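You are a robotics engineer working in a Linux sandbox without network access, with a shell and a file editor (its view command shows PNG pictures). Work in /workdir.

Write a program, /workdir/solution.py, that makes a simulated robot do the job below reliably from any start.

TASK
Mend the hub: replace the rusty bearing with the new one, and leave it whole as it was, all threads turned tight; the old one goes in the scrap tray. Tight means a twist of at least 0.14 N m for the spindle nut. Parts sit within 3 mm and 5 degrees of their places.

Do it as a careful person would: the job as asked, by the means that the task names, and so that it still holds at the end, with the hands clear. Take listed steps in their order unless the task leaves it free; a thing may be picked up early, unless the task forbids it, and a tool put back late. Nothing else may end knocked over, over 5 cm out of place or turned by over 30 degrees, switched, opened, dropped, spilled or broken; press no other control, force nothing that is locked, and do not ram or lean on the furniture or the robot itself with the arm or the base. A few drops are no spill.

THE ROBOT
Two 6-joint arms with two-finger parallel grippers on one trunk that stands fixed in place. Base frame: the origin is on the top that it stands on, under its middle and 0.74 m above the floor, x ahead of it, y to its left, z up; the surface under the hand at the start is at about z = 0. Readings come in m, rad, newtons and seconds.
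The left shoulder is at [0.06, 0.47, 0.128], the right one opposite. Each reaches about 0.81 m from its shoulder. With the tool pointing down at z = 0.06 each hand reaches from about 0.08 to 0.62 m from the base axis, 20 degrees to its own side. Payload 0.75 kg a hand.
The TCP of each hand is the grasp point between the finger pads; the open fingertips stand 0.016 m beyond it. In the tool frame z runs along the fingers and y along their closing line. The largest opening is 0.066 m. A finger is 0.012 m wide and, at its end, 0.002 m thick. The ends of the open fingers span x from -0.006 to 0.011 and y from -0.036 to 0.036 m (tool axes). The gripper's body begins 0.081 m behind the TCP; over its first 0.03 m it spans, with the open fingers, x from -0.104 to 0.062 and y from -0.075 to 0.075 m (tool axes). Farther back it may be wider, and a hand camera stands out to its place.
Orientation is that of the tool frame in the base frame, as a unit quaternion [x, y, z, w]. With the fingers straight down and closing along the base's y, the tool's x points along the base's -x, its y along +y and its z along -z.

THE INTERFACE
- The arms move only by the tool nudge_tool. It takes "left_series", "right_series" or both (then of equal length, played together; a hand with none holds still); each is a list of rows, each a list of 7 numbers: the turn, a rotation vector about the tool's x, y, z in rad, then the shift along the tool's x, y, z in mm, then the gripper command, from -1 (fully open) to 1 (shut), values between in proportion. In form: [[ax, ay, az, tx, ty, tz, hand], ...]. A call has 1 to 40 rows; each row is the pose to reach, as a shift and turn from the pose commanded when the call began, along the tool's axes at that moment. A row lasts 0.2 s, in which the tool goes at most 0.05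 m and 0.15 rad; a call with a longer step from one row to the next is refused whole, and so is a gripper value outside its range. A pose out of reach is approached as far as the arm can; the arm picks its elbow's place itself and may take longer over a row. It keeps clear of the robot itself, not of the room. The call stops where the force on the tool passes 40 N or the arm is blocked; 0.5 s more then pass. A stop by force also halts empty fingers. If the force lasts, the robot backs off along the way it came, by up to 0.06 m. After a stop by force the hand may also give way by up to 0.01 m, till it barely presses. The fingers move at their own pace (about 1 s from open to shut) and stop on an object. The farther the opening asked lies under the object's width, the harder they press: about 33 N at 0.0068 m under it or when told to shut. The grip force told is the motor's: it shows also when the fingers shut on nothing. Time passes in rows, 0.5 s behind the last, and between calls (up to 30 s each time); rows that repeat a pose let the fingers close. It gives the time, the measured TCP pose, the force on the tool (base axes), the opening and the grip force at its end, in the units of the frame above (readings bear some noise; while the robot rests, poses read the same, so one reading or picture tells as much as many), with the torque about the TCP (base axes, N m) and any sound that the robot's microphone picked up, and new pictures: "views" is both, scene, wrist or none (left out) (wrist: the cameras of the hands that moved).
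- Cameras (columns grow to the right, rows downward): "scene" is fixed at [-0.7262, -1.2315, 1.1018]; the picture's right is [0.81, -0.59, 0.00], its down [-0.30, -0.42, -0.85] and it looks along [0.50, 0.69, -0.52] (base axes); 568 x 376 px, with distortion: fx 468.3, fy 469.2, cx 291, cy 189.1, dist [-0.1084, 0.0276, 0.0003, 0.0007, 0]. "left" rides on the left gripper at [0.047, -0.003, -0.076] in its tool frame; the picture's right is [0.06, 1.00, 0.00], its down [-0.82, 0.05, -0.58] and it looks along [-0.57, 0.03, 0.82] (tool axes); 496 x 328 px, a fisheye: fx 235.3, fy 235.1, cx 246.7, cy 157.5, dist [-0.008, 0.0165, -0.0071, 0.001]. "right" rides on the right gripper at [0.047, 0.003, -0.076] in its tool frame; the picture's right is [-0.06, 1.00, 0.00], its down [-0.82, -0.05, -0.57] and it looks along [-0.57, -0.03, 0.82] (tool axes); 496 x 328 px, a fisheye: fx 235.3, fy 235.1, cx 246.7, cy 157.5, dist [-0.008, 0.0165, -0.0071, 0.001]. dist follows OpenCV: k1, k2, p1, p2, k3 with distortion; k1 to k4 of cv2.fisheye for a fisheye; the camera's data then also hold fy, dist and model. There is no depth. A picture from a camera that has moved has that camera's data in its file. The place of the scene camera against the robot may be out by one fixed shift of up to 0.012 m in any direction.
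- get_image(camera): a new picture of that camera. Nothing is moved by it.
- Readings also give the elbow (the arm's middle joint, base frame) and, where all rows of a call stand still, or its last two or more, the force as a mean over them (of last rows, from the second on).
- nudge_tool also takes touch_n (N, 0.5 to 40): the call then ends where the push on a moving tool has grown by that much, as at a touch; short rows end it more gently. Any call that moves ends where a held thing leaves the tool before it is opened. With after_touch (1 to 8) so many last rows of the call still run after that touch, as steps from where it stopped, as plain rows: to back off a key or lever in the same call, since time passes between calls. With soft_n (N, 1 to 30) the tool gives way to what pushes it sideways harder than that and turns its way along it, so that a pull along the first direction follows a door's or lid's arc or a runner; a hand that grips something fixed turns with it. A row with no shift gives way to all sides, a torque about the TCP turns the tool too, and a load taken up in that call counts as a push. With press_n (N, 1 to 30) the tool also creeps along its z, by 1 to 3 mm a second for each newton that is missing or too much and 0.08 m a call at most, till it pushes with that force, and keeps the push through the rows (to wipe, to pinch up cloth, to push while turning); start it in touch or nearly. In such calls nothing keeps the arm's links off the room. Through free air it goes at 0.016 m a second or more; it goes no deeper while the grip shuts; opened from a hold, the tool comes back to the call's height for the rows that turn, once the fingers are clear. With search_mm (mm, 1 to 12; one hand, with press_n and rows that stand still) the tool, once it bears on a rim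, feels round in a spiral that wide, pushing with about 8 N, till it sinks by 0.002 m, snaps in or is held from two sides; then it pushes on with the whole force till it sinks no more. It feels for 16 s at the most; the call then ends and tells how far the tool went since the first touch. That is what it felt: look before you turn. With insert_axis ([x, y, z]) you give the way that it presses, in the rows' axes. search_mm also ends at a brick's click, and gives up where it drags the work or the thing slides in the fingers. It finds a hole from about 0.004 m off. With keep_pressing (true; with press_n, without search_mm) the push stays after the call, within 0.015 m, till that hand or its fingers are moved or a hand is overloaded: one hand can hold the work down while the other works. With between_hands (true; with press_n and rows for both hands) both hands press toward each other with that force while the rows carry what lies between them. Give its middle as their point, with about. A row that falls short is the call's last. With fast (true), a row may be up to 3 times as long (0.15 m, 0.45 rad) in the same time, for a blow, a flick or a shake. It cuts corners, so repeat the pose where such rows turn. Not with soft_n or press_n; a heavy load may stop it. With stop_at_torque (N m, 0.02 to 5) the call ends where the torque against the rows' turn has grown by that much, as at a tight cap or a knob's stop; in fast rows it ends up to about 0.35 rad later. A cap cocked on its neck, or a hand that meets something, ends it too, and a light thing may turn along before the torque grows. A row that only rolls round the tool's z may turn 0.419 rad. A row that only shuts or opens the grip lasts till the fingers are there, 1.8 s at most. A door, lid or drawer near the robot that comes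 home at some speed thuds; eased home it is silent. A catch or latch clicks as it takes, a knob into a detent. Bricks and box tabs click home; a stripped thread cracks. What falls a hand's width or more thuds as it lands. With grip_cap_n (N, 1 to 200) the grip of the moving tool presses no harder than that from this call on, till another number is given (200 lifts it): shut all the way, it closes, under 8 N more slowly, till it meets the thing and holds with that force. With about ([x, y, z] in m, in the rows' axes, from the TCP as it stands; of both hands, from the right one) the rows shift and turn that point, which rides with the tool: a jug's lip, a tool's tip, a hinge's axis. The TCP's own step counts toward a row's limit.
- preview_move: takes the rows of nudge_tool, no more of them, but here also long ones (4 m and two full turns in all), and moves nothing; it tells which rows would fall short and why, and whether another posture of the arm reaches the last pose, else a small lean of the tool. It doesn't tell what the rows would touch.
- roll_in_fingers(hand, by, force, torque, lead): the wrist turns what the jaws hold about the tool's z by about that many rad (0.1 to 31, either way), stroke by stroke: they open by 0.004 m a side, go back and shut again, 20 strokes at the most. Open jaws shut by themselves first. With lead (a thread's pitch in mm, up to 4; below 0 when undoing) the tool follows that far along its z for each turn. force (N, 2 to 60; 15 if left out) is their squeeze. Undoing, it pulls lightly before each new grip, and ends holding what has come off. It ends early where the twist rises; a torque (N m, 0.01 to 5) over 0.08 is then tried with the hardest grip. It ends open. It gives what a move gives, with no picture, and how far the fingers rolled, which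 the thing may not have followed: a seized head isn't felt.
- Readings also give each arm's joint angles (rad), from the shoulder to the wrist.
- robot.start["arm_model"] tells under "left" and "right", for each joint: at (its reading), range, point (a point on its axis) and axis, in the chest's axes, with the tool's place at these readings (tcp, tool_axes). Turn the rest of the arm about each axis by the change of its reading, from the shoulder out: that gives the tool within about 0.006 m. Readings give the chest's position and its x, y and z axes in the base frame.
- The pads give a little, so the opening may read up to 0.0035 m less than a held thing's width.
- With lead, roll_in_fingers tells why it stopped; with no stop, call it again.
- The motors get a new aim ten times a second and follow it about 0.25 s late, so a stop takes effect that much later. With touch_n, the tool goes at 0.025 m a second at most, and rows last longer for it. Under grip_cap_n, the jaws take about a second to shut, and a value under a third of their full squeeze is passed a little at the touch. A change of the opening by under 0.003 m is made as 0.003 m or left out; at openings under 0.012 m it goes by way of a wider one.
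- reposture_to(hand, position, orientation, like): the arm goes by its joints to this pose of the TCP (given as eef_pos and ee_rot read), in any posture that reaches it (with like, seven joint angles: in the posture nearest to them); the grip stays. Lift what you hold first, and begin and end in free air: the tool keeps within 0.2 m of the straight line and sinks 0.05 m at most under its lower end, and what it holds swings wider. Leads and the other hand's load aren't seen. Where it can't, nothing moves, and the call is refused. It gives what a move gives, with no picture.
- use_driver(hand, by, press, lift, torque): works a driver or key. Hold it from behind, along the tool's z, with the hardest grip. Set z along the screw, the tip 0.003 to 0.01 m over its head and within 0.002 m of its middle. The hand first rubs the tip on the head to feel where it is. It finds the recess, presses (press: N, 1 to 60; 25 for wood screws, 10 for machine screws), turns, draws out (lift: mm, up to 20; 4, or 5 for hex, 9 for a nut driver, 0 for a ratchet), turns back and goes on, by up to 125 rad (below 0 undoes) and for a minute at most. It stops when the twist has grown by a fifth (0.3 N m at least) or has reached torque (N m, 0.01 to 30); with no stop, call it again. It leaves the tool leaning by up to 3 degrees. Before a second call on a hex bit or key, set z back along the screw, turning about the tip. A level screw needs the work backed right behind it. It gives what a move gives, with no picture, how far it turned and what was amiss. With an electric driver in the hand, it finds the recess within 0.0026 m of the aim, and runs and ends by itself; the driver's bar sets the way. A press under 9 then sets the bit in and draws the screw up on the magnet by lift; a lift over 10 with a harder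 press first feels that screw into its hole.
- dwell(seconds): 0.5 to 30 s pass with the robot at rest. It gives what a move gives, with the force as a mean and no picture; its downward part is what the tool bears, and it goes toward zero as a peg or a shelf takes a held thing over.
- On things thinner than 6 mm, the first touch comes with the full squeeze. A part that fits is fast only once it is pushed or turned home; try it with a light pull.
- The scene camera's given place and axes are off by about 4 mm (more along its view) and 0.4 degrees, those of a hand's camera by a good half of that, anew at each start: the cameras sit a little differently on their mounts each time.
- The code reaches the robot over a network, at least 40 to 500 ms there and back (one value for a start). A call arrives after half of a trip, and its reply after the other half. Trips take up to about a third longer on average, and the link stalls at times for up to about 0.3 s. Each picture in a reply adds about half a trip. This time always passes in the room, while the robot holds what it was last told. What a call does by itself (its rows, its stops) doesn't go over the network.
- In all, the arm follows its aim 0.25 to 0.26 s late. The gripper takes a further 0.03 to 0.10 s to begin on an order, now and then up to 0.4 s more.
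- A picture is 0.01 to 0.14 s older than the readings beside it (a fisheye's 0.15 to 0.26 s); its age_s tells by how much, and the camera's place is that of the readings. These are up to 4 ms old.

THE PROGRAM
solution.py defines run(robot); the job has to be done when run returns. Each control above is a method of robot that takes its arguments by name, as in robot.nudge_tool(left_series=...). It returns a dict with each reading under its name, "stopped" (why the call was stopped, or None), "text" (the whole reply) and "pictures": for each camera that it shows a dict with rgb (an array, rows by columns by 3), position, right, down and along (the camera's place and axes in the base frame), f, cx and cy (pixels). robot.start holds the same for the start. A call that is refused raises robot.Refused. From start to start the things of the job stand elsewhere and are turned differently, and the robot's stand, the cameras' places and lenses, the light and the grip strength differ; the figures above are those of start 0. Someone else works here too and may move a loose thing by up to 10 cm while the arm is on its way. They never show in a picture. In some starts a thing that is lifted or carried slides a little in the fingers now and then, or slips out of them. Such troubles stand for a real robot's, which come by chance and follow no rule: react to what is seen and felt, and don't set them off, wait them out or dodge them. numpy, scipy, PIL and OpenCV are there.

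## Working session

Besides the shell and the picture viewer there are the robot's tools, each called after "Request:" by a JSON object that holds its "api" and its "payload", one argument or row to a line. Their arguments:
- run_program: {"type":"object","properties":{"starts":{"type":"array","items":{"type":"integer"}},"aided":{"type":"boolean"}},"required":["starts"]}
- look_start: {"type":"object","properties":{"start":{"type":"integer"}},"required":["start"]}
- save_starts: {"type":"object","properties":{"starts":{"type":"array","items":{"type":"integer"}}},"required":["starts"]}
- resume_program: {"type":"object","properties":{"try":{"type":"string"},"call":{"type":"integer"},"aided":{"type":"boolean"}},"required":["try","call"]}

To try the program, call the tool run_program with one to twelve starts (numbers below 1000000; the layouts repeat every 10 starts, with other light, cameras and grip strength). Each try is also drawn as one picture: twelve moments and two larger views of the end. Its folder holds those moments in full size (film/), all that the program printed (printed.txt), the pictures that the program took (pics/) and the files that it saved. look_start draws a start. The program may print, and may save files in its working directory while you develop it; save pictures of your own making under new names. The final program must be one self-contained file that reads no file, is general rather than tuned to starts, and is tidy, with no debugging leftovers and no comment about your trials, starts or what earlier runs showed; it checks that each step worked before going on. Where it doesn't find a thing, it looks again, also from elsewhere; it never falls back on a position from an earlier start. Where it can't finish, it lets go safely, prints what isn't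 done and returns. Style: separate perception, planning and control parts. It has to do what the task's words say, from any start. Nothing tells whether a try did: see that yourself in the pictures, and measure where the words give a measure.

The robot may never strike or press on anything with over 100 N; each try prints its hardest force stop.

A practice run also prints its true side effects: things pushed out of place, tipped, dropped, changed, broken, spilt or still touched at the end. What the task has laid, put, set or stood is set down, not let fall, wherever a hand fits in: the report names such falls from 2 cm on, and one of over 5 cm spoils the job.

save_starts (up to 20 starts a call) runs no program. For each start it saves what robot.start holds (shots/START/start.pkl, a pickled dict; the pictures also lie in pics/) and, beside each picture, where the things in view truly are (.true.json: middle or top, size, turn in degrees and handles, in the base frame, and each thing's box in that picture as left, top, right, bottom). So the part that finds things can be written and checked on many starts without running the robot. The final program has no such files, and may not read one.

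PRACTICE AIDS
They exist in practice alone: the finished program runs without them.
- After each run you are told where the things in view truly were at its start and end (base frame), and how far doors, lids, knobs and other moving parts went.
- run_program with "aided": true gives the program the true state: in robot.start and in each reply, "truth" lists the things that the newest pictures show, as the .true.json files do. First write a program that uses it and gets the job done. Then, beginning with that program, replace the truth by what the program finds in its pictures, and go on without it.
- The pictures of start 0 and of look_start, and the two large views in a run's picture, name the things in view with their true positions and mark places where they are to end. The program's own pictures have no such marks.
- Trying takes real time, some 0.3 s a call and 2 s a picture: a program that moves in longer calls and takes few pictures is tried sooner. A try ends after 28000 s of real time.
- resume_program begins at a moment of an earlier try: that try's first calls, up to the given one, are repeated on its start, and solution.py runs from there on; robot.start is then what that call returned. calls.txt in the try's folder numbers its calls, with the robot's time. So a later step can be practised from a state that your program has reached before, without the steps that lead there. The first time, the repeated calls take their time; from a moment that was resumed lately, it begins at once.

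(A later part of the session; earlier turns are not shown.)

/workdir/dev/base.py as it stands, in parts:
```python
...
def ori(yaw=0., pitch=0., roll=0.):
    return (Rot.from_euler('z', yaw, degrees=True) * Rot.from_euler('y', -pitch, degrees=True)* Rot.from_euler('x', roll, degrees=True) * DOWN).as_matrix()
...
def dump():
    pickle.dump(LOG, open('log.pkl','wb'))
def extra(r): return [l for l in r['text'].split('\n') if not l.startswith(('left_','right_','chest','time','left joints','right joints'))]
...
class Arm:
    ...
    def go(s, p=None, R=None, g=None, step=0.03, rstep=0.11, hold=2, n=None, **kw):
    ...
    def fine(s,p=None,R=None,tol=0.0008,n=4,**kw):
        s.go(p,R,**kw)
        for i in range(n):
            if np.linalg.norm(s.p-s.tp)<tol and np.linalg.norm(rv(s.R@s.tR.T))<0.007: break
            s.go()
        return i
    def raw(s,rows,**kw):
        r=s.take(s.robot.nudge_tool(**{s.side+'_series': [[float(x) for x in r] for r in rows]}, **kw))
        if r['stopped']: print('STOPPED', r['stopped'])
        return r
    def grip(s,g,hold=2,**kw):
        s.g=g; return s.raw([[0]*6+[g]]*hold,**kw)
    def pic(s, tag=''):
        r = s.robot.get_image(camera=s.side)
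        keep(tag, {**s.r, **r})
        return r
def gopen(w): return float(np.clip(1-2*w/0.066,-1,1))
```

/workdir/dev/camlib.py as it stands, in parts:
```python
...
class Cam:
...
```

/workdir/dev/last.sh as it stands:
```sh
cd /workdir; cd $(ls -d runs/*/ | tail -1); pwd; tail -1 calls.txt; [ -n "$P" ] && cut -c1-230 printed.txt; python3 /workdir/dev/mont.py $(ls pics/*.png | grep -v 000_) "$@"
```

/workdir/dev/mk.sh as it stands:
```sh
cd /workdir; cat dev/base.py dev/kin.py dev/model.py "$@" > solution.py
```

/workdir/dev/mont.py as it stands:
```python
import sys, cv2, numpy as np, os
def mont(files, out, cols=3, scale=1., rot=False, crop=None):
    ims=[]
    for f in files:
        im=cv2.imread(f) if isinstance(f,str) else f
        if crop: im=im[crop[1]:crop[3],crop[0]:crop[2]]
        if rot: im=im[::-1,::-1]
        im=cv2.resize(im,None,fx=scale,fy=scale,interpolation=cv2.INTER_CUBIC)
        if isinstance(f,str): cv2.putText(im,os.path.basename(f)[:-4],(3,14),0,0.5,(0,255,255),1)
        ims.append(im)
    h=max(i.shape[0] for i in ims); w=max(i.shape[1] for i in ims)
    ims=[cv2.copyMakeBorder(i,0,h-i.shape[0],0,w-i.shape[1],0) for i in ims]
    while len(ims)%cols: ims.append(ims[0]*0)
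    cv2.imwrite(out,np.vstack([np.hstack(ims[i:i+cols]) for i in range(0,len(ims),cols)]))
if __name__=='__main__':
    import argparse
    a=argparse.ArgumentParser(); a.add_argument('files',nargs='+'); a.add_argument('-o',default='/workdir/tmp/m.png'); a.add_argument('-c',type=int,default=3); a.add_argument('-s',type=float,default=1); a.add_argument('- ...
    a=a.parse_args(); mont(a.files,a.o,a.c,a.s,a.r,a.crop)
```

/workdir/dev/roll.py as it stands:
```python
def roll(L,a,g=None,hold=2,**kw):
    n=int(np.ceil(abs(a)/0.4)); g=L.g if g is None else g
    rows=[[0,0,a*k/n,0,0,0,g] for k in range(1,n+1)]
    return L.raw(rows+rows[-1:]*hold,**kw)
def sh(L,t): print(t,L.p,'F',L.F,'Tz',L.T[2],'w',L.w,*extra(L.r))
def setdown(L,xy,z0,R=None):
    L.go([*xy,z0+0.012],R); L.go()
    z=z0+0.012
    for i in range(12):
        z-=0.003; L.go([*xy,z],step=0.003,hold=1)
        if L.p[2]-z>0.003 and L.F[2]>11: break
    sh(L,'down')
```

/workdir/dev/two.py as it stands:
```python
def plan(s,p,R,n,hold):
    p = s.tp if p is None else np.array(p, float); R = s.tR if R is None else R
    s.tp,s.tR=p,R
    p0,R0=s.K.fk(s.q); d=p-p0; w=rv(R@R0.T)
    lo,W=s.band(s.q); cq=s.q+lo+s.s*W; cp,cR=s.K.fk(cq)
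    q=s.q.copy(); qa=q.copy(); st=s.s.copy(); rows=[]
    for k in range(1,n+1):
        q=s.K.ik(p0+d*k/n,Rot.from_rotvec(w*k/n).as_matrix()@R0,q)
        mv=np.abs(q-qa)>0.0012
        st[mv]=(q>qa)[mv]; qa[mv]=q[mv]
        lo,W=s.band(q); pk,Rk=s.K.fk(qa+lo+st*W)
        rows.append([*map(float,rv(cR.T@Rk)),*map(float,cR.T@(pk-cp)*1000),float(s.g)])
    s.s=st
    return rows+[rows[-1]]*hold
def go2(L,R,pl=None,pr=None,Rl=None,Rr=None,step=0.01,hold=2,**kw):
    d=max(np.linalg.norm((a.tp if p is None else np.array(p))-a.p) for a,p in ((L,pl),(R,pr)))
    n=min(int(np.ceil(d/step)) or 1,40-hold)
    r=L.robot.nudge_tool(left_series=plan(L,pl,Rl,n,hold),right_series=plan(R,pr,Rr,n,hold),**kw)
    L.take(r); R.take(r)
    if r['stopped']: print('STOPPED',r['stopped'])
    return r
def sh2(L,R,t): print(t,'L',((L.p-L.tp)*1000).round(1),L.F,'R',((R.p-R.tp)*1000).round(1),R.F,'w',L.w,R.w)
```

Request:
{"api": "resume_program", "payload": {
  "try": "runs/025_start0",
  "call": 304,
  "aided": true
}}

```text
start 0: the program ran to its end; ended at 640 s after 109 calls; force stops 0; side effects: hub inner worn is still touched; picture: runs/026_start0/film.png
truly, at the start (base frame, m): new bearing middle [0.151, -0.19, 0.008], turned 143.0 degrees; four-stud hub middle [0.14, 0.05, 0.076], turned -90.0 degrees; red grease cap middle [0.14, 0.05, 0.125], turned -90.0 degrees; scrap tray top [0.054, 0.26, 0.004], turned -103.0 degrees; hub leaflet middle [0.447, 0.123, 0.133], turned -99.0 degrees; scrap tray middle [0.054, 0.26, 0.014], turned -103.0 degrees
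truly, at the end (base frame, m): new bearing middle [0.151, -0.19, 0.008], turned 143.0 degrees; bearing spacer middle [0.169, 0.218, 0.014], turned -88.0 degrees; four-stud hub middle [0.2, -0.089, 0.036], turned -79.0 degrees; small outer bearing middle [0.2, -0.088, 0.058], turned -79.0 degrees; spindle washer middle [0.226, 0.227, 0.002], turned -85.0 degrees; spindle nut middle [0.183, 0.165, 0.008], turned -163.0 degrees; red grease cap middle [0.263, 0.167, 0.018], turned -97.0 degrees; rusty bearing middle [0.151, 0.05, 0.137], turned -83.0 degrees; scrap tray top [0.054, 0.26, 0.004], turned -103.0 degrees; scrap tray middle [0.054, 0.26, 0.014], turned -103.0 degrees; hub leaflet middle [0.447, 0.123, 0.133], turned -99.0 degrees
grip [0.1376 0.0517 0.0584] F [-3.3  9.6  0.1] Tz 0.05 w 0.0438 stops so far: 1, the hardest at 43 N
[0.14, 0.05, 0.053] tilt 0
 l p [0.1373 0.0519 0.0594] err [ -0.3   0.2 -10.6] [0.5 0.3 0.5] F [  0.5   2.2 -27. ] T [-0.52 -0.23  0.11] w 0.0434 32.9 stops so far: 1, the hardest at 43 N
[0.14, 0.05, 0.054] tilt 0
 l p [0.1384 0.0528 0.1048] err [0.8 1.1 4.8] [ 0.3 -0.  -0.2] F [ 0.7 -0.3 -9.4] T [-0.36 -0.03  0.06] w 0.0428 32.6 stops so far: 1, the hardest at 43 N
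[0.141, 0.05, 0.098] tilt 1
 l p [0.1378 0.0517 0.1409] err [0.2 0.  0.9] [-0.   0.  -0.2] F [ 0.3 -0.4 -7.7] T [-0.36 -0.14 -0.04] w 0.0428 33.3 stops so far: 1, the hardest at 43 N
[0.141, 0.049, 0.134] tilt 1
off [0, 0] [0.1377 0.0512 0.1426] [0.141, 0.048, 0.136] tilt 1
    end 0.102 [0.1388 0.0521 0.1011] [ 0.8 -3.3  4. ] [0.142, 0.049, 0.094] tilt 1
off [0.002, 0] [0.1394 0.0516 0.1435] [0.143, 0.049, 0.137] tilt 1
    end 0.102 [0.1405 0.0515 0.1022] [ 0.9 -2.3  5.1] [0.143, 0.049, 0.096] tilt 1
off [0.004, 0] [0.1423 0.052  0.1419] [0.145, 0.049, 0.135] tilt 1
    end 0.102 [0.1414 0.0523 0.1013] [-2.4  3.2  1.3] [0.144, 0.049, 0.095] tilt 1
off [0, 0.002] [0.1378 0.0544 0.142 ] [0.141, 0.051, 0.136] tilt 1
    end 0.102 [0.1373 0.0537 0.1022] [ 0.6 -1.9  4.3] [0.14, 0.051, 0.095] tilt 1
off [0, -0.003] [0.1361 0.049  0.141 ] [0.139, 0.046, 0.134] tilt 1
    end 0.102 [0.1373 0.0487 0.101 ] [-0.9 -0.3  5.6] [0.14, 0.046, 0.094] tilt 1
off [0.006, 0] [0.1444 0.0524 0.142 ] [0.147, 0.049, 0.136] tilt 1
    end 0.102 [0.1386 0.0505 0.1013] [-18.6  -4.2   8.2] [0.141, 0.048, 0.102] tilt 23
```

```bash
cd /workdir; P=1 sh dev/last.sh -c 6 -s 1.1 --crop 150 20 350 220
```

```text
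/workdir/runs/026_start0
413 639.5 s nudge_tool
grip [0.1376 0.0517 0.0584] F [-3.3  9.6  0.1] Tz 0.05 w 0.0438 stops so far: 1, the hardest at 43 N
[0.14, 0.05, 0.053] tilt 0
 l p [0.1373 0.0519 0.0594] err [ -0.3   0.2 -10.6] [0.5 0.3 0.5] F [  0.5   2.2 -27. ] T [-0.52 -0.23  0.11] w 0.0434 32.9 stops so far: 1, the hardest at 43 N
[0.14, 0.05, 0.054] tilt 0
 l p [0.1384 0.0528 0.1048] err [0.8 1.1 4.8] [ 0.3 -0.  -0.2] F [ 0.7 -0.3 -9.4] T [-0.36 -0.03  0.06] w 0.0428 32.6 stops so far: 1, the hardest at 43 N
[0.141, 0.05, 0.098] tilt 1
 l p [0.1378 0.0517 0.1409] err [0.2 0.  0.9] [-0.   0.  -0.2] F [ 0.3 -0.4 -7.7] T [-0.36 -0.14 -0.04] w 0.0428 33.3 stops so far: 1, the hardest at 43 N
[0.141, 0.049, 0.134] tilt 1
off [0, 0] [0.1377 0.0512 0.1426] [0.141, 0.048, 0.136] tilt 1
    end 0.102 [0.1388 0.0521 0.1011] [ 0.8 -3.3  4. ] [0.142, 0.049, 0.094] tilt 1
off [0.002, 0] [0.1394 0.0516 0.1435] [0.143, 0.049, 0.137] tilt 1
    end 0.102 [0.1405 0.0515 0.1022] [ 0.9 -2.3  5.1] [0.143, 0.049, 0.096] tilt 1
off [0.004, 0] [0.1423 0.052  0.1419] [0.145, 0.049, 0.135] tilt 1
    end 0.102 [0.1414 0.0523 0.1013] [-2.4  3.2  1.3] [0.144, 0.049, 0.095] tilt 1
off [0, 0.002] [0.1378 0.0544 0.142 ] [0.141, 0.051, 0.136] tilt 1
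    end 0.102 [0.1373 0.0537 0.1022] [ 0.6 -1.9  4.3] [0.14, 0.051, 0.095] tilt 1
off [0, -0.003] [0.1361 0.049  0.141 ] [0.139, 0.046, 0.134] tilt 1
    end 0.102 [0.1373 0.0487 0.101 ] [-0.9 -0.3  5.6] [0.14, 0.046, 0.094] tilt 1
off [0.006, 0] [0.1444 0.0524 0.142 ] [0.147, 0.049, 0.136] tilt 1
    end 0.102 [0.1386 0.0505 0.1013] [-18.6  -4.2   8.2] [0.141, 0.048, 0.102] tilt 23
```

View /workdir/tmp/m.png

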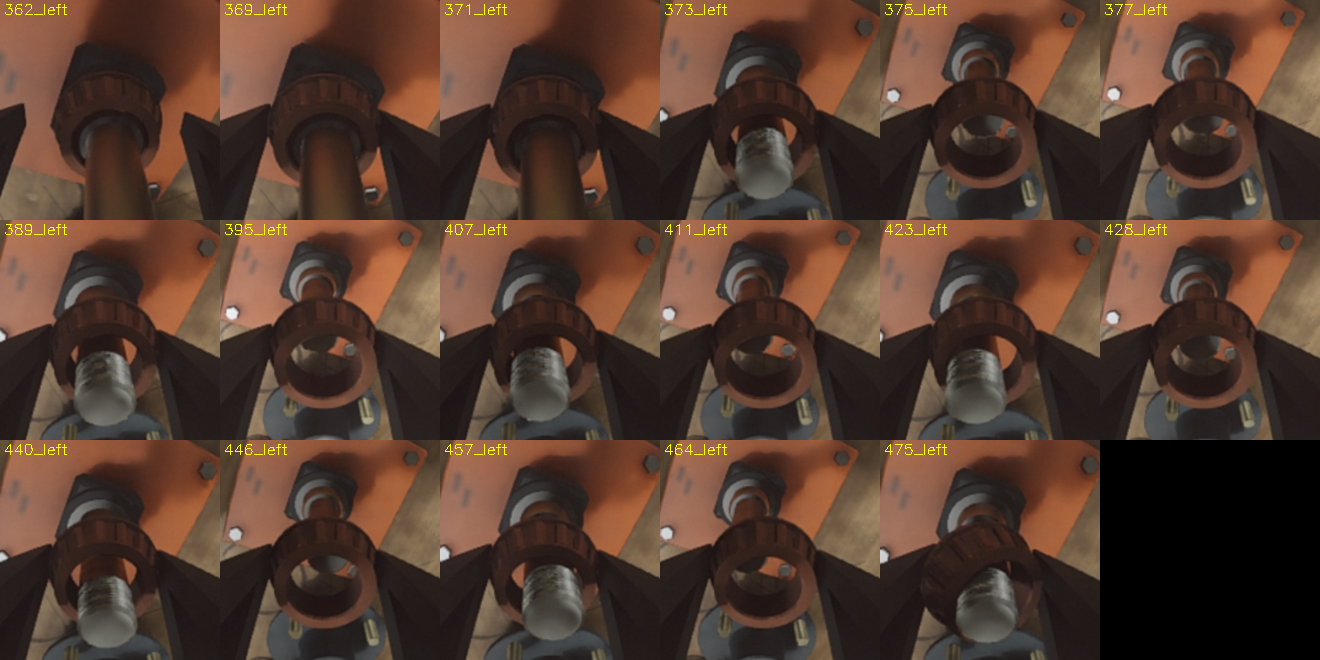

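```bash
cd /workdir
sed -n 304,316p runs/026_start0/calls.txt | tr '\n' ';'
cat > dev/e20.py <<'EOF'
def tt(r,n):
    for t in r.get('truth') or []:
        if n in t['name'] and 'centre' in t: return '%s tilt %s'%(t['centre'],t['tilt'])
def run(robot):
    L = Arm(robot,'left'); L.g=1.
    def dz(d,k):
        L.raw([[0,0,0,0,0,-d,1]]*2); print('cmd',k,L.p,L.F,L.w,*[e for e in extra(L.r) if 'stops so' not in e])
    z0=L.p[2]; k=0
    for i in range(20):
        k+=2; dz(2,k)
        if L.p[2]>z0+0.012: break
    L.go([0.1376,0.0517,0.085]); print(tt(L.pic(),'rusty')); L.fine([0.1376,0.0517,0.078])
    k=0
    for i in range(30):
        k-=2; dz(-2,k)
        if L.F[2]>33 or L.r['stopped']: break
    print(tt(L.pic(),'rusty'))
    for i in range(25):
        k+=3; dz(3,k)
        if L.p[2]>z0+0.012: break
    dump()
EOF
sh dev/mk.sh dev/roll.py dev/two.py dev/e20.py
```

```text
304 479.4 s get_image;305 481.0 s nudge_tool;306 482.4 s nudge_tool;307 483.7 s nudge_tool;308 485.1 s nudge_tool;309 486.5 s nudge_tool;310 488.3 s nudge_tool;311 488.6 s get_image;312 490.6 s nudge_tool;313 490.9 s get_image;314 494.0 s nudge_tool;315 494.3 s get_image;316 497.2 s nudge_tool;
```

Request:
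{"api": "resume_program", "payload": {
  "try": "runs/026_start0",
  "call": 311,
  "aided": true
}}

```text
start 0: the program ran to its end; ended at 566 s after 65 calls; force stops 0; side effects: hub inner worn is still touched; picture: runs/027_start0/film.png
truly, at the start (base frame, m): new bearing middle [0.151, -0.19, 0.008], turned 143.0 degrees; four-stud hub middle [0.14, 0.05, 0.076], turned -90.0 degrees; red grease cap middle [0.14, 0.05, 0.125], turned -90.0 degrees; scrap tray top [0.054, 0.26, 0.004], turned -103.0 degrees; hub leaflet middle [0.447, 0.123, 0.133], turned -99.0 degrees; scrap tray middle [0.054, 0.26, 0.014], turned -103.0 degrees
truly, at the end (base frame, m): new bearing middle [0.151, -0.19, 0.008], turned 143.0 degrees; bearing spacer middle [0.169, 0.218, 0.014], turned -88.0 degrees; four-stud hub middle [0.2, -0.089, 0.036], turned -79.0 degrees; small outer bearing middle [0.2, -0.088, 0.058], turned -79.0 degrees; spindle washer middle [0.226, 0.227, 0.002], turned -85.0 degrees; spindle nut middle [0.183, 0.165, 0.008], turned -163.0 degrees; red grease cap middle [0.263, 0.167, 0.018], turned -97.0 degrees; rusty bearing middle [0.14, 0.05, 0.077], turned -87.0 degrees; scrap tray top [0.054, 0.26, 0.004], turned -103.0 degrees; scrap tray middle [0.054, 0.26, 0.014], turned -103.0 degrees; hub leaflet middle [0.447, 0.123, 0.133], turned -99.0 degrees
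 [ -0.1   1.1 -31.7] 0.0436
cmd 28 [0.1369 0.0523 0.0603] [ -0.3   1.6 -33.7] 0.0434
cmd 30 [0.1374 0.0529 0.0696] [ 0.  -1.7 -9.8] 0.0428
cmd 32 [0.1373 0.053  0.071 ] [ 0.4 -2.  -8.9] 0.0428
[0.141, 0.048, 0.088] tilt 3
cmd -2 [0.1377 0.0521 0.0789] [ 1.1 -3.1 -3.9] 0.0428
cmd -4 [0.1378 0.0512 0.0791] [-0.5 -2.7 -2.1] 0.0428
cmd -6 [0.1382 0.05   0.0794] [ 1.4 -5.8 -0.4] 0.0428
cmd -8 [0.1383 0.049  0.0792] [ 1.4 -7.1  1.4] 0.0428
cmd -10 [0.1384 0.049  0.079 ] [ 0.5 -4.4  3.1] 0.0428
cmd -12 [0.1383 0.0489 0.0784] [ 0.2 -3.7  3.6] 0.0428
cmd -14 [0.1383 0.0487 0.0768] [ 0.4 -1.5  4.1] 0.0428
cmd -16 [0.1383 0.0487 0.0765] [ 0.4 -1.8  7.1] 0.0428
cmd -18 [0.1385 0.0489 0.0757] [-0.2 -2.2 11.3] 0.0428
cmd -20 [0.1385 0.0489 0.0757] [-1.1 -1.8 14.9] 0.0428
cmd -22 [0.1385 0.0489 0.0757] [ 0.4  1.3 15.1] 0.0428
cmd -24 [0.1385 0.0485 0.0751] [-0.3 -2.2 18.1] 0.0428
cmd -26 [0.1387 0.0483 0.0742] [ 0.8  0.3 16.9] 0.0428
cmd -28 [0.1388 0.0481 0.0738] [-0.3  2.6 18.7] 0.0428
cmd -30 [0.1388 0.0479 0.0734] [-0.1  3.8 19.3] 0.0428
cmd -32 [0.139  0.0474 0.0729] [-0.5  3.9 18. ] 0.0428
cmd -34 [0.1395 0.0467 0.0716] [-1.4  3.2 19.1] 0.0428
cmd -36 [0.1394 0.0466 0.0711] [-1.3  6.1 19.7] 0.0428
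cmd -38 [0.1395 0.0463 0.0701] [-1.1  7.  21. ] 0.0428
cmd -40 [0.1396 0.0462 0.0698] [-2.   8.8 21.6] 0.0428
cmd -42 [0.1401 0.0473 0.0611] [-0.4 10.3 17.3] 0.0402
cmd -44 [0.1401 0.0473 0.061 ] [-0.4  7.5 21.4] 0.0402
cmd -46 [0.1401 0.0473 0.061 ] [-0.1  7.4 25.5] 0.0402
cmd -48 [0.1401 0.0473 0.061 ] [-0.5  7.2 28. ] 0.0402
cmd -50 [0.1401 0.0473 0.061 ] [-0.4  7.7 31.4] 0.0402
cmd -52 [0.1401 0.0473 0.061 ] [-0.6  8.3 34.2] 0.0402
[0.14, 0.047, 0.067] tilt 8
cmd -49 [0.1401 0.0473 0.061 ] [ 0.1  6.7 31.6] 0.0402
cmd -46 [0.1401 0.0473 0.061 ] [-0.1  9.3 22.3] 0.0402
cmd -43 [0.1401 0.0473 0.0611] [-1.2 12.2 14.8] 0.0402
cmd -40 [0.1401 0.0473 0.0611] [-2.  14.6  8.9] 0.0402
cmd -37 [0.1401 0.0474 0.0611] [-0.6 10.9  3.8] 0.0402
cmd -34 [0.1396 0.0483 0.0613] [-0.6 11.6  0.6] 0.0402
cmd -31 [0.1391 0.0493 0.0618] [-1.5 11.2 -1.7] 0.0402
cmd -28 [0.1392 0.0497 0.0622] [-0.6 10.8 -1.8] 0.0402
cmd -25 [0.1389 0.0499 0.0641] [-2.   9.3 -3.4] 0.0402
cmd -22 [0.139  0.0505 0.0646] [-2.2  8.  -4.2] 0.0402
cmd -19 [0.1394 0.0499 0.0665] [-1.7  8.4 -4. ] 0.0402
cmd -16 [0.1389 0.0511 0.067 ] [-1.9  5.8 -4.8] 0.0402
cmd -13 [0.1389 0.0512 0.0686] [-0.6  5.2 -6.4] 0.0402
cmd -10 [0.1388 0.0516 0.0694] [ 0.1  3.2 -7.3] 0.0402
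cmd -7 [0.1389 0.0507 0.0718] [-0.9  1.7 -6.9] 0.0402
```

```bash
cd /workdir; cat $(ls -d runs/*/ | tail -1)printed.txt | cut -c1-150
```

```text
cmd 2 [0.1378 0.0516 0.0582] [-2.7 12.7 -2.2] 0.0438
cmd 4 [0.1378 0.0516 0.0582] [-1.5  9.6 -4.4] 0.0438
cmd 6 [0.1378 0.0516 0.0583] [-1.1  9.4 -8.3] 0.0436
cmd 8 [0.1377 0.0516 0.0583] [ -1.8   7.7 -11.6] 0.0436
cmd 10 [0.1377 0.0515 0.0583] [ -1.3   7.9 -14.9] 0.0436
cmd 12 [0.1377 0.0514 0.0583] [ -2.1   4.7 -17.6] 0.0436
cmd 14 [0.1376 0.0514 0.0584] [ -0.8   6.1 -20.3] 0.0436
cmd 16 [0.1376 0.0514 0.0584] [ -1.7   5.9 -23. ] 0.0436
cmd 18 [0.1376 0.0514 0.0585] [ -0.7   4.7 -25.6] 0.0436
cmd 20 [0.1375 0.0514 0.0585] [ -0.6   4.1 -27.3] 0.0436
cmd 22 [0.1374 0.0516 0.059 ] [  0.2   4.3 -29.8] 0.0436
cmd 24 [0.1374 0.0517 0.0592] [ -0.5   2.7 -30.8] 0.0436
cmd 26 [0.1372 0.0517 0.0596] [ -0.1   1.1 -31.7] 0.0436
cmd 28 [0.1369 0.0523 0.0603] [ -0.3   1.6 -33.7] 0.0434
cmd 30 [0.1374 0.0529 0.0696] [ 0.  -1.7 -9.8] 0.0428
cmd 32 [0.1373 0.053  0.071 ] [ 0.4 -2.  -8.9] 0.0428
[0.141, 0.048, 0.088] tilt 3
cmd -2 [0.1377 0.0521 0.0789] [ 1.1 -3.1 -3.9] 0.0428
cmd -4 [0.1378 0.0512 0.0791] [-0.5 -2.7 -2.1] 0.0428
cmd -6 [0.1382 0.05   0.0794] [ 1.4 -5.8 -0.4] 0.0428
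cmd -8 [0.1383 0.049  0.0792] [ 1.4 -7.1  1.4] 0.0428
cmd -10 [0.1384 0.049  0.079 ] [ 0.5 -4.4  3.1] 0.0428
cmd -12 [0.1383 0.0489 0.0784] [ 0.2 -3.7  3.6] 0.0428
cmd -14 [0.1383 0.0487 0.0768] [ 0.4 -1.5  4.1] 0.0428
cmd -16 [0.1383 0.0487 0.0765] [ 0.4 -1.8  7.1] 0.0428
cmd -18 [0.1385 0.0489 0.0757] [-0.2 -2.2 11.3] 0.0428
cmd -20 [0.1385 0.0489 0.0757] [-1.1 -1.8 14.9] 0.0428
cmd -22 [0.1385 0.0489 0.0757] [ 0.4  1.3 15.1] 0.0428
cmd -24 [0.1385 0.0485 0.0751] [-0.3 -2.2 18.1] 0.0428
cmd -26 [0.1387 0.0483 0.0742] [ 0.8  0.3 16.9] 0.0428
cmd -28 [0.1388 0.0481 0.0738] [-0.3  2.6 18.7] 0.0428
cmd -30 [0.1388 0.0479 0.0734] [-0.1  3.8 19.3] 0.0428
cmd -32 [0.139  0.0474 0.0729] [-0.5  3.9 18. ] 0.0428
cmd -34 [0.1395 0.0467 0.0716] [-1.4  3.2 19.1] 0.0428
cmd -36 [0.1394 0.0466 0.0711] [-1.3  6.1 19.7] 0.0428
cmd -38 [0.1395 0.0463 0.0701] [-1.1  7.  21. ] 0.0428
cmd -40 [0.1396 0.0462 0.0698] [-2.   8.8 21.6] 0.0428
cmd -42 [0.1401 0.0473 0.0611] [-0.4 10.3 17.3] 0.0402
cmd -44 [0.1401 0.0473 0.061 ] [-0.4  7.5 21.4] 0.0402
cmd -46 [0.1401 0.0473 0.061 ] [-0.1  7.4 25.5] 0.0402
cmd -48 [0.1401 0.0473 0.061 ] [-0.5  7.2 28. ] 0.0402
cmd -50 [0.1401 0.0473 0.061 ] [-0.4  7.7 31.4] 0.0402
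cmd -52 [0.1401 0.0473 0.061 ] [-0.6  8.3 34.2] 0.0402
[0.14, 0.047, 0.067] tilt 8
cmd -49 [0.1401 0.0473 0.061 ] [ 0.1  6.7 31.6] 0.0402
cmd -46 [0.1401 0.0473 0.061 ] [-0.1  9.3 22.3] 0.0402
cmd -43 [0.1401 0.0473 0.0611] [-1.2 12.2 14.8] 0.0402
cmd -40 [0.1401 0.0473 0.0611] [-2.  14.6  8.9] 0.0402
cmd -37 [0.1401 0.0474 0.0611] [-0.6 10.9  3.8] 0.0402
cmd -34 [0.1396 0.0483 0.0613] [-0.6 11.6  0.6] 0.0402
cmd -31 [0.1391 0.0493 0.0618] [-1.5 11.2 -1.7] 0.0402
cmd -28 [0.1392 0.0497 0.0622] [-0.6 10.8 -1.8] 0.0402
cmd -25 [0.1389 0.0499 0.0641] [-2.   9.3 -3.4] 0.0402
cmd -22 [0.139  0.0505 0.0646] [-2.2  8.  -4.2] 0.0402
cmd -19 [0.1394 0.0499 0.0665] [-1.7  8.4 -4. ] 0.0402
cmd -16 [0.1389 0.0511 0.067 ] [-1.9  5.8 -4.8] 0.0402
cmd -13 [0.1389 0.0512 0.0686] [-0.6  5.2 -6.4] 0.0402
cmd -10 [0.1388 0.0516 0.0694] [ 0.1  3.2 -7.3] 0.0402
cmd -7 [0.1389 0.0507 0.0718] [-0.9  1.7 -6.9] 0.0402
```

```bash
cd /workdir
sed -n 112,125p runs/011_start0/calls.txt | tr '\n' ';'; tail -8 runs/011_start0/printed.txt | cut -c1-170
cat > dev/e21.py <<'EOF'
def tt(r,n):
    for t in r.get('truth') or []:
        if n in t['name'] and 'centre' in t: return '%s tilt %s yaw %s'%(t['centre'],t['tilt'],t['yaw'])
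def run(robot):
    L = Arm(robot,'left'); L.g=1.
    print(L.p,tt(L.pic(),'nut'))
    c=np.array([0.1365,0.0525])
    L.fine([*c,0.152],ori(30)); print(L.p,tt(L.pic(),'nut')); z=0.152
    for i in range(10):
        z-=0.002; L.go([*c,z],step=0.002,hold=1)
        if L.p[2]-z>0.002 and L.F[2]>9: break
    sh(L,'on'); print(tt(L.pic(),'nut'))
    for i in range(15):
        r=roll(L,np.pi,stop_at_torque=0.2); sh(L,'rolled'); print('     ',tt(L.pic(),'nut'))
        if r['stopped']: break
        z=L.p[2]
        L.grip(gopen(0.045)); roll(L,-np.pi); L.fine([*c,z],ori(30),n=1); L.grip(1.)
    dump()
EOF
sh dev/mk.sh dev/roll.py dev/two.py dev/e21.py
```

```text
112 192.3 s nudge_tool;113 193.7 s nudge_tool;114 194.0 s get_image;115 195.5 s nudge_tool;116 196.9 s nudge_tool;117 199.7 s nudge_tool;118 201.1 s nudge_tool;119 202.5 s nudge_tool;120 204.3 s nudge_tool;121 207.0 s nudge_tool;122 208.4 s nudge_tool;123 208.7 s get_image;124 210.2 s nudge_tool;125 211.6 s nudge_tool;   T spindle nut [0.142, 0.051, 0.132] [0.029, 0.033, 0.016] yaw -61.0 tilt 2 [0.124, 0.141]
   pulled [0.1381 0.0526 0.1487] F [-1.1  3.  -6.5] Tz -0.03 w 0.0276
   T new bearing [0.151, -0.19, 0.008] [0.045, 0.045, 0.016] yaw 143.0 tilt 0 [0.0, 0.016]
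   T four-stud hub [0.139, 0.05, 0.076] [0.126, 0.126, 0.072] yaw -90.0 tilt 0 [0.04, 0.112]
   T small outer bearing [0.14, 0.05, 0.098] [0.038, 0.038, 0.016] yaw -89.0 tilt 0 [0.09, 0.106]
   T spindle washer [0.14, 0.05, 0.108] [0.033, 0.031, 0.003] yaw -90.0 tilt 0 [0.106, 0.109]
   T spindle nut [0.143, 0.051, 0.151] [0.029, 0.033, 0.016] yaw -61.0 tilt 1 [0.142, 0.159]
   T red grease cap [0.263, 0.167, 0.018] [0.051, 0.051, 0.035] yaw -97.0 tilt 0 [0.0, 0.035]
```

Request:
{"api": "resume_program", "payload": {
  "try": "runs/011_start0",
  "call": 125,
  "aided": true
}}

```text
start 0: the program ran to its end; ended at 378 s after 101 calls; force stops 0; side effects: hub body is still touched; hub nut is still touched; picture: runs/028_start0/film.png
truly, at the start (base frame, m): new bearing middle [0.151, -0.19, 0.008], turned 143.0 degrees; four-stud hub middle [0.14, 0.05, 0.076], turned -90.0 degrees; red grease cap middle [0.14, 0.05, 0.125], turned -90.0 degrees; scrap tray top [0.054, 0.26, 0.004], turned -103.0 degrees; hub leaflet middle [0.447, 0.123, 0.133], turned -99.0 degrees; scrap tray middle [0.054, 0.26, 0.014], turned -103.0 degrees
truly, at the end (base frame, m): new bearing middle [0.151, -0.19, 0.008], turned 143.0 degrees; four-stud hub middle [0.139, 0.049, 0.076], turned 108.0 degrees; small outer bearing middle [0.14, 0.05, 0.098], turned 110.0 degrees; spindle washer middle [0.14, 0.05, 0.108], turned 101.0 degrees; spindle nut middle [0.14, 0.05, 0.118], turned -63.0 degrees; red grease cap middle [0.263, 0.167, 0.018], turned -97.0 degrees; scrap tray top [0.054, 0.26, 0.004], turned -103.0 degrees; scrap tray middle [0.054, 0.26, 0.014], turned -103.0 degrees; hub leaflet middle [0.447, 0.123, 0.133], turned -99.0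 degrees
[0.1382 0.0532 0.1631] [0.143, 0.051, 0.151] tilt 1 yaw -61.0
[0.1368 0.0528 0.1551] [0.142, 0.051, 0.143] tilt 2 yaw -62.0
on [0.1355 0.0517 0.1398] F [-2.  -9.8 18.6] Tz 0.01 w 0.0276
[0.14, 0.05, 0.127] tilt 0 yaw -62.0
rolled [0.1385 0.0537 0.1371] F [-1.7 -2.1 10. ] Tz 0.06 w 0.0278
      [0.14, 0.05, 0.126] tilt 0 yaw 118.0
rolled [0.1377 0.0533 0.1374] F [ 2.  -3.6 -3.6] Tz 0.09 w 0.0276
      [0.14, 0.05, 0.126] tilt 0 yaw -61.0
rolled [0.138  0.053  0.1348] F [0.3 6.3 1.3] Tz 0.08 w 0.0276
      [0.14, 0.05, 0.125] tilt 0 yaw 118.0
rolled [0.1382 0.0531 0.134 ] F [ 1.3 -4.6 -2.8] Tz 0.11 w 0.0276
      [0.14, 0.05, 0.124] tilt 0 yaw -62.0
rolled [0.137  0.0525 0.1334] F [-0.8  5.1  0.1] Tz 0.09 w 0.0276
      [0.14, 0.05, 0.123] tilt 0 yaw 118.0
rolled [0.1379 0.0533 0.1335] F [ 5.  -8.9 -1.3] Tz 0.11 w 0.0278
      [0.14, 0.05, 0.122] tilt 0 yaw -61.0
rolled [0.1377 0.0529 0.1327] F [-1.9  2.2 -0.2] Tz 0.08 w 0.0276
      [0.14, 0.05, 0.122] tilt 0 yaw 118.0
rolled [0.137  0.0526 0.1327] F [  2.5 -16.5  -0.2] Tz 0.07 w 0.0276
      [0.14, 0.05, 0.121] tilt 0 yaw -62.0
rolled [0.1384 0.0532 0.1303] F [-0.8  9.6  0.1] Tz 0.09 w 0.0276
      [0.14, 0.05, 0.12] tilt 0 yaw 118.0
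rolled [0.1381 0.0531 0.1297] F [ 2.8 -3.1 -3.2] Tz 0.13 w 0.0276
      [0.14, 0.05, 0.119] tilt 0 yaw -61.0
rolled [0.1378 0.0532 0.1286] F [ 1.3 -3.   6.9] Tz 0.02 w 0.0276
      [0.14, 0.05, 0.118] tilt 0 yaw 118.0
rolled [0.1379 0.0531 0.1265] F [-1.2  6.5  3.5] Tz 0.24 w 0.0276
      [0.14, 0.05, 0.118] tilt 0 yaw -60.0
STOPPED stopped in row 2 (left hand): the torque grew by the amount asked; the commanded pose is now the measured one
rolled [0.1318 0.0499 0.1265] F [-2.3 -3.5 -0.3] Tz -0.23 w 0.028 stopped in row 2 (left hand): the torque grew by the amount asked; the commanded pose is now the measured one
      [0.14, 0.05, 0.118] tilt 0 yaw -63.0
```

```bash
cd /workdir; cat $(ls -d runs/*/ | tail -1)printed.txt | cut -c1-150 | head -12
```

```text
[0.1382 0.0532 0.1631] [0.143, 0.051, 0.151] tilt 1 yaw -61.0
[0.1368 0.0528 0.1551] [0.142, 0.051, 0.143] tilt 2 yaw -62.0
on [0.1355 0.0517 0.1398] F [-2.  -9.8 18.6] Tz 0.01 w 0.0276
[0.14, 0.05, 0.127] tilt 0 yaw -62.0
rolled [0.1385 0.0537 0.1371] F [-1.7 -2.1 10. ] Tz 0.06 w 0.0278
      [0.14, 0.05, 0.126] tilt 0 yaw 118.0
rolled [0.1377 0.0533 0.1374] F [ 2.  -3.6 -3.6] Tz 0.09 w 0.0276
      [0.14, 0.05, 0.126] tilt 0 yaw -61.0
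rolled [0.138  0.053  0.1348] F [0.3 6.3 1.3] Tz 0.08 w 0.0276
      [0.14, 0.05, 0.125] tilt 0 yaw 118.0
rolled [0.1382 0.0531 0.134 ] F [ 1.3 -4.6 -2.8] Tz 0.11 w 0.0276
      [0.14, 0.05, 0.124] tilt 0 yaw -62.0
```

```bash
cd /workdir
tail -12 runs/028_start0/calls.txt | tr '\n' ';'
cat > dev/e22.py <<'EOF'
def tt(r,n):
    for t in r.get('truth') or []:
        if n in t['name'] and 'centre' in t: return '%s tilt %s yaw %s'%(t['centre'],t['tilt'],t['yaw'])
def ex(L): return [e for e in extra(L.r) if 'stops so' not in e]
def run(robot):
    L = Arm(robot,'left'); L.g=1.
    c=np.array([0.137,0.0525])
    L.grip(gopen(0.04)); L.go([*c,0.14],L.R); L.fine([*c,0.133],ori(30),n=2); L.grip(1.); sh(L,'grip')
    for i in range(16):
        roll(L,0.025); print(i,'yaw',round(np.degrees(np.arctan2(-L.R[1,0],-L.R[0,0])),1),'Tz',L.T[2],L.w,ex(L))
        if i%4==3: print(tt(L.pic(),'nut'))
        if L.T[2]>0.9 or L.r['stopped']: break
    L.go(L.p,L.R); L.grip(gopen(0.045)); L.go([*c,0.18],ori(-70)); r=L.pic(); print(tt(r,'nut'),tt(r,'four'))
    L.go([0.26,0.167,0.18],g=-1); L.fine([0.259,0.167,0.07]); L.pic(); L.fine([0.259,0.168,0.026]); L.grip(1.); sh(L,'cap'); L.go([0.259,0.167,0.18]); L.go([*c,0.18]); L.fine([0.1365,0.052,0.15]); print(tt(L.pic(),'cap'))
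    z=0.15
    for i in range(20):
        z-=0.003; L.go([0.1365,0.052,z] if L.F[2]<12 else L.p-[0,0,0.002],step=0.003,hold=1); print(round(z,3),L.p,L.F,L.w,ex(L))
        if L.F[2]>36 or L.r['stopped']: break
    print(tt(L.pic(),'cap'))
    dump()
EOF
sh dev/mk.sh dev/roll.py dev/two.py dev/e22.py
```

```text
215 356.4 s nudge_tool;216 357.8 s nudge_tool;217 359.2 s nudge_tool;218 362.4 s nudge_tool;219 362.6 s get_image;220 368.8 s nudge_tool;221 371.6 s nudge_tool;222 373.0 s nudge_tool;223 374.3 s nudge_tool;224 375.9 s nudge_tool;225 377.1 s nudge_tool;226 377.3 s get_image;
```

Request:
{"api": "resume_program", "payload": {
  "try": "runs/028_start0",
  "call": 219,
  "aided": true
}}

```text
start 0: the program ran to its end; ended at 458 s after 65 calls; force stops 1, the hardest at 40 N; side effects: hub cap is still touched; picture: runs/029_start0/film.png
truly, at the start (base frame, m): new bearing middle [0.151, -0.19, 0.008], turned 143.0 degrees; four-stud hub middle [0.14, 0.05, 0.076], turned -90.0 degrees; red grease cap middle [0.14, 0.05, 0.125], turned -90.0 degrees; scrap tray top [0.054, 0.26, 0.004], turned -103.0 degrees; hub leaflet middle [0.447, 0.123, 0.133], turned -99.0 degrees; scrap tray middle [0.054, 0.26, 0.014], turned -103.0 degrees
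truly, at the end (base frame, m): new bearing middle [0.151, -0.19, 0.008], turned 143.0 degrees; four-stud hub middle [0.14, 0.049, 0.076], turned -69.0 degrees; red grease cap middle [0.139, 0.048, 0.125], turned -94.0 degrees; scrap tray top [0.054, 0.26, 0.004], turned -103.0 degrees; scrap tray middle [0.054, 0.26, 0.014], turned -103.0 degrees; hub leaflet middle [0.447, 0.123, 0.133], turned -99.0 degrees
grip [0.1378 0.0528 0.1321] F [  2.9 -12.7  -0.7] Tz -0.03 w 0.0278
0 yaw 30.1 Tz 0.35 0.0278 []
1 yaw 29.0 Tz 0.34 0.0278 []
2 yaw 27.7 Tz 0.25 0.0278 []
3 yaw 27.2 Tz 0.62 0.0278 []
[0.14, 0.05, 0.118] tilt 0 yaw -63.0
4 yaw 26.2 Tz 0.76 0.0278 []
5 yaw 24.8 Tz 0.75 0.0282 []
6 yaw 23.2 Tz 0.72 0.0284 []
7 yaw 22.3 Tz 0.75 0.0286 []
[0.14, 0.05, 0.118] tilt 0 yaw -63.0
8 yaw 20.5 Tz 0.69 0.0288 []
9 yaw 18.8 Tz 0.71 0.0292 []
10 yaw 17.5 Tz 0.66 0.0296 []
11 yaw 16.0 Tz 0.66 0.0296 []
[0.14, 0.05, 0.118] tilt 0 yaw -63.0
12 yaw 14.5 Tz 0.62 0.0298 []
13 yaw 12.9 Tz 0.58 0.03 []
14 yaw 11.1 Tz 0.57 0.0302 []
15 yaw 10.0 Tz 0.54 0.0304 []
[0.14, 0.05, 0.118] tilt 0 yaw -63.0
[0.14, 0.05, 0.118] tilt 0 yaw -63.0 [0.141, 0.051, 0.076] tilt 0 yaw -70.0
cap [0.259  0.168  0.0272] F [ 2.9 -4.5  0.2] Tz 0.02 w 0.0436
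[0.141, 0.05, 0.142] tilt 2 yaw -96.0
0.147 [0.1382 0.0519 0.1483] [0.9 0.3 4.4] 0.0436 []
0.144 [0.1359 0.0523 0.1456] [-0.2 -2.1  5. ] 0.0436 []
0.141 [0.1363 0.0522 0.1403] [-1.8  1.6  3.1] 0.0436 []
0.138 [0.137  0.052  0.1378] [  2.6 -11.9   0.7] 0.0436 []
0.135 [0.1378 0.0522 0.1353] [ 0.9 -1.   6.8] 0.0436 []
0.132 [0.1377 0.0521 0.1351] [1.7 2.9 7.6] 0.0436 []
0.129 [0.1377 0.0514 0.1346] [ 2.3 -1.2 17.4] 0.0436 []
0.126 [0.1377 0.0513 0.1346] [ 1.6 10.  10. ] 0.0434 []
0.123 [0.1373 0.0503 0.1329] [ 4.  -2.1 31.9] 0.0434 ['heard: snap']
0.12 [0.1371 0.0501 0.1329] [-0.9 17.3 16.1] 0.0434 []
0.117 [0.137  0.0501 0.1328] [-1.7 16.2 17.1] 0.0434 []
0.114 [0.137  0.05   0.1327] [-0.5 17.1 20.2] 0.0434 []
0.111 [0.1369 0.0498 0.1327] [-1.9 20.4 21.9] 0.0434 []
STOPPED stopped in row 2 (left hand): the force on the tool passed its limit at 40 N (the readings are from after the stop); the commanded pose is now the measured one
0.108 [0.1367 0.0499 0.1329] [ 1.9 -4.6  6. ] 0.0434 ['stopped in row 2 (left hand): the force on the tool passed its limit at 40 N (the readings are from after the stop); the commanded pose is now the measured one']
[0.139, 0.048, 0.125] tilt 2 yaw -94.0
```

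```bash
cd /workdir; cat $(ls -d runs/*/ | tail -1)printed.txt | cut -c1-150 | head -26
```

```text
grip [0.1378 0.0528 0.1321] F [  2.9 -12.7  -0.7] Tz -0.03 w 0.0278
0 yaw 30.1 Tz 0.35 0.0278 []
1 yaw 29.0 Tz 0.34 0.0278 []
2 yaw 27.7 Tz 0.25 0.0278 []
3 yaw 27.2 Tz 0.62 0.0278 []
[0.14, 0.05, 0.118] tilt 0 yaw -63.0
4 yaw 26.2 Tz 0.76 0.0278 []
5 yaw 24.8 Tz 0.75 0.0282 []
6 yaw 23.2 Tz 0.72 0.0284 []
7 yaw 22.3 Tz 0.75 0.0286 []
[0.14, 0.05, 0.118] tilt 0 yaw -63.0
8 yaw 20.5 Tz 0.69 0.0288 []
9 yaw 18.8 Tz 0.71 0.0292 []
10 yaw 17.5 Tz 0.66 0.0296 []
11 yaw 16.0 Tz 0.66 0.0296 []
[0.14, 0.05, 0.118] tilt 0 yaw -63.0
12 yaw 14.5 Tz 0.62 0.0298 []
13 yaw 12.9 Tz 0.58 0.03 []
14 yaw 11.1 Tz 0.57 0.0302 []
15 yaw 10.0 Tz 0.54 0.0304 []
[0.14, 0.05, 0.118] tilt 0 yaw -63.0
[0.14, 0.05, 0.118] tilt 0 yaw -63.0 [0.141, 0.051, 0.076] tilt 0 yaw -70.0
cap [0.259  0.168  0.0272] F [ 2.9 -4.5  0.2] Tz 0.02 w 0.0436
[0.141, 0.05, 0.142] tilt 2 yaw -96.0
0.147 [0.1382 0.0519 0.1483] [0.9 0.3 4.4] 0.0436 []
0.144 [0.1359 0.0523 0.1456] [-0.2 -2.1  5. ] 0.0436 []
```

```bash
cd /workdir
python3 - <<'EOF'
import pickle,numpy as np,cv2,sys
sys.path.insert(0,'/workdir/dev')
from camlib import *
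ims=[]
for s in range(10):
    S=pickle.load(open(f'/workdir/shots/{s}/start.pkl','rb'))
    for side in('left','right'):
        c=Cam(S['pictures'][side]); R=Rot.from_quat(S[side+'_ee_rot']).as_matrix(); p=np.array(S[side+'_eef_pos'])
        print(s,side[0],(R.T@(c.p-p)*1000).round(1),(R.T@c.R[:,2]).round(3),(R.T@c.R[:,0]).round(3),c.f,c.c,c.rgb.shape,S[side+'_gripper_width'])
        if s<6: ims.append(cv2.resize(c.rgb[70:190,130:370,::-1],None,fx=1.5,fy=1.5,interpolation=cv2.INTER_CUBIC))
cv2.imwrite('/workdir/tmp/m.png',np.vstack([np.hstack(ims[i:i+4]) for i in range(0,12,4)]))
print(S['pictures']['left'].keys(), [k for k in S])
EOF
```

```text
0 l [ 47.5  -3.2 -75.2] [-0.575  0.035  0.818] [ 0.059  0.998 -0.001] [235.3 235.1] [246.7 157.5] (328, 496, 3) 0.066
0 r [ 47.3   4.5 -76. ] [-0.574 -0.033  0.818] [-0.06   0.998 -0.001] [235.3 235.1] [246.7 157.5] (328, 496, 3) 0.066
1 l [ 47.5  -2.5 -75.1] [-0.575  0.034  0.817] [0.059 0.998 0.   ] [235.3 235.1] [246.7 157.5] (328, 496, 3) 0.0659
1 r [ 45.4   3.5 -75.9] [-0.575 -0.035  0.817] [-0.061  0.998 -0.   ] [235.3 235.1] [246.7 157.5] (328, 496, 3) 0.0659
2 l [ 46.6  -2.8 -75.3] [-0.573  0.033  0.819] [0.059 0.998 0.   ] [235.3 235.1] [246.7 157.5] (328, 496, 3) 0.066
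2 r [ 47.    1.8 -75.6] [-0.575 -0.036  0.818] [-0.062  0.998  0.   ] [235.3 235.1] [246.7 157.5] (328, 496, 3) 0.066
3 l [ 46.7  -3.  -75.5] [-0.574  0.034  0.818] [0.061 0.998 0.001] [235.3 235.1] [246.7 157.5] (328, 496, 3) 0.0661
3 r [ 48.2   2.7 -75.8] [-0.574 -0.035  0.818] [-0.06   0.998  0.001] [235.3 235.1] [246.7 157.5] (328, 496, 3) 0.0661
4 l [ 47.5  -2.8 -75.2] [-0.575  0.035  0.818] [0.06  0.998 0.   ] [235.3 235.1] [246.7 157.5] (328, 496, 3) 0.066
4 r [ 45.3   3.7 -76.1] [-0.573 -0.035  0.819] [-0.059  0.998  0.002] [235.3 235.1] [246.7 157.5] (328, 496, 3) 0.066
5 l [ 46.7  -3.2 -75.4] [-0.573  0.033  0.819] [0.061 0.998 0.003] [235.3 235.1] [246.7 157.5] (328, 496, 3) 0.066
5 r [ 48.3   4.  -75.8] [-0.575 -0.035  0.817] [-0.06   0.998  0.001] [235.3 235.1] [246.7 157.5] (328, 496, 3) 0.066
6 l [ 47.5  -3.5 -75.3] [-0.575  0.034  0.818] [0.059 0.998 0.   ] [235.3 235.1] [246.7 157.5] (328, 496, 3) 0.066
6 r [ 47.5   4.6 -75.8] [-0.575 -0.035  0.818] [-0.059  0.998  0.   ] [235.3 235.1] [246.7 157.5] (328, 496, 3) 0.066
7 l [ 47.8  -2.7 -75.2] [-0.574  0.035  0.818] [0.062 0.998 0.001] [235.3 235.1] [246.7 157.5] (328, 496, 3) 0.066
7 r [ 46.8   4.6 -75.5] [-0.572 -0.034  0.82 ] [-0.059  0.998 -0.   ] [235.3 235.1] [246.7 157.5] (328, 496, 3) 0.066
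8 l [ 46.5  -3.  -75.3] [-0.573  0.034  0.819] [0.059 0.998 0.   ] [235.3 235.1] [246.7 157.5] (328, 496, 3) 0.0661
8 r [ 48.5   2.  -75.7] [-0.573 -0.034  0.819] [-0.06   0.998 -0.001] [235.3 235.1] [246.7 157.5] (328, 496, 3) 0.0661
9 l [ 47.6  -2.9 -75. ] [-0.574  0.035  0.818] [ 0.059  0.998 -0.001] [235.3 235.1] [246.7 157.5] (328, 496, 3) 0.0659
9 r [ 45.7   4.4 -75.8] [-0.575 -0.035  0.818] [-0.061  0.998 -0.001] [235.3 235.1] [246.7 157.5] (328, 496, 3) 0.0659
dict_keys(['position', 'right', 'down', 'along', 'f', 'cx', 'cy', 'fy', 'dist', 'model', 'age_s', 'rgb']) ['stopped', 'text', 'time_s', 'left_eef_pos', 'left_ee_rot', 'left_contact_force', 'left_torque', 'left_gripper_width', 'left_grasp_force', 'left_joint angles', 'left_elbow', 'right_eef_pos', 'right_ee_rot', 'right_contact_force', 'right_torque', 'right_gripper_width', 'right_grasp_force', 'right_joint angles', 'right_elbow', 'chest position', 'chest axes', 'pictures', 'arm_model']
```

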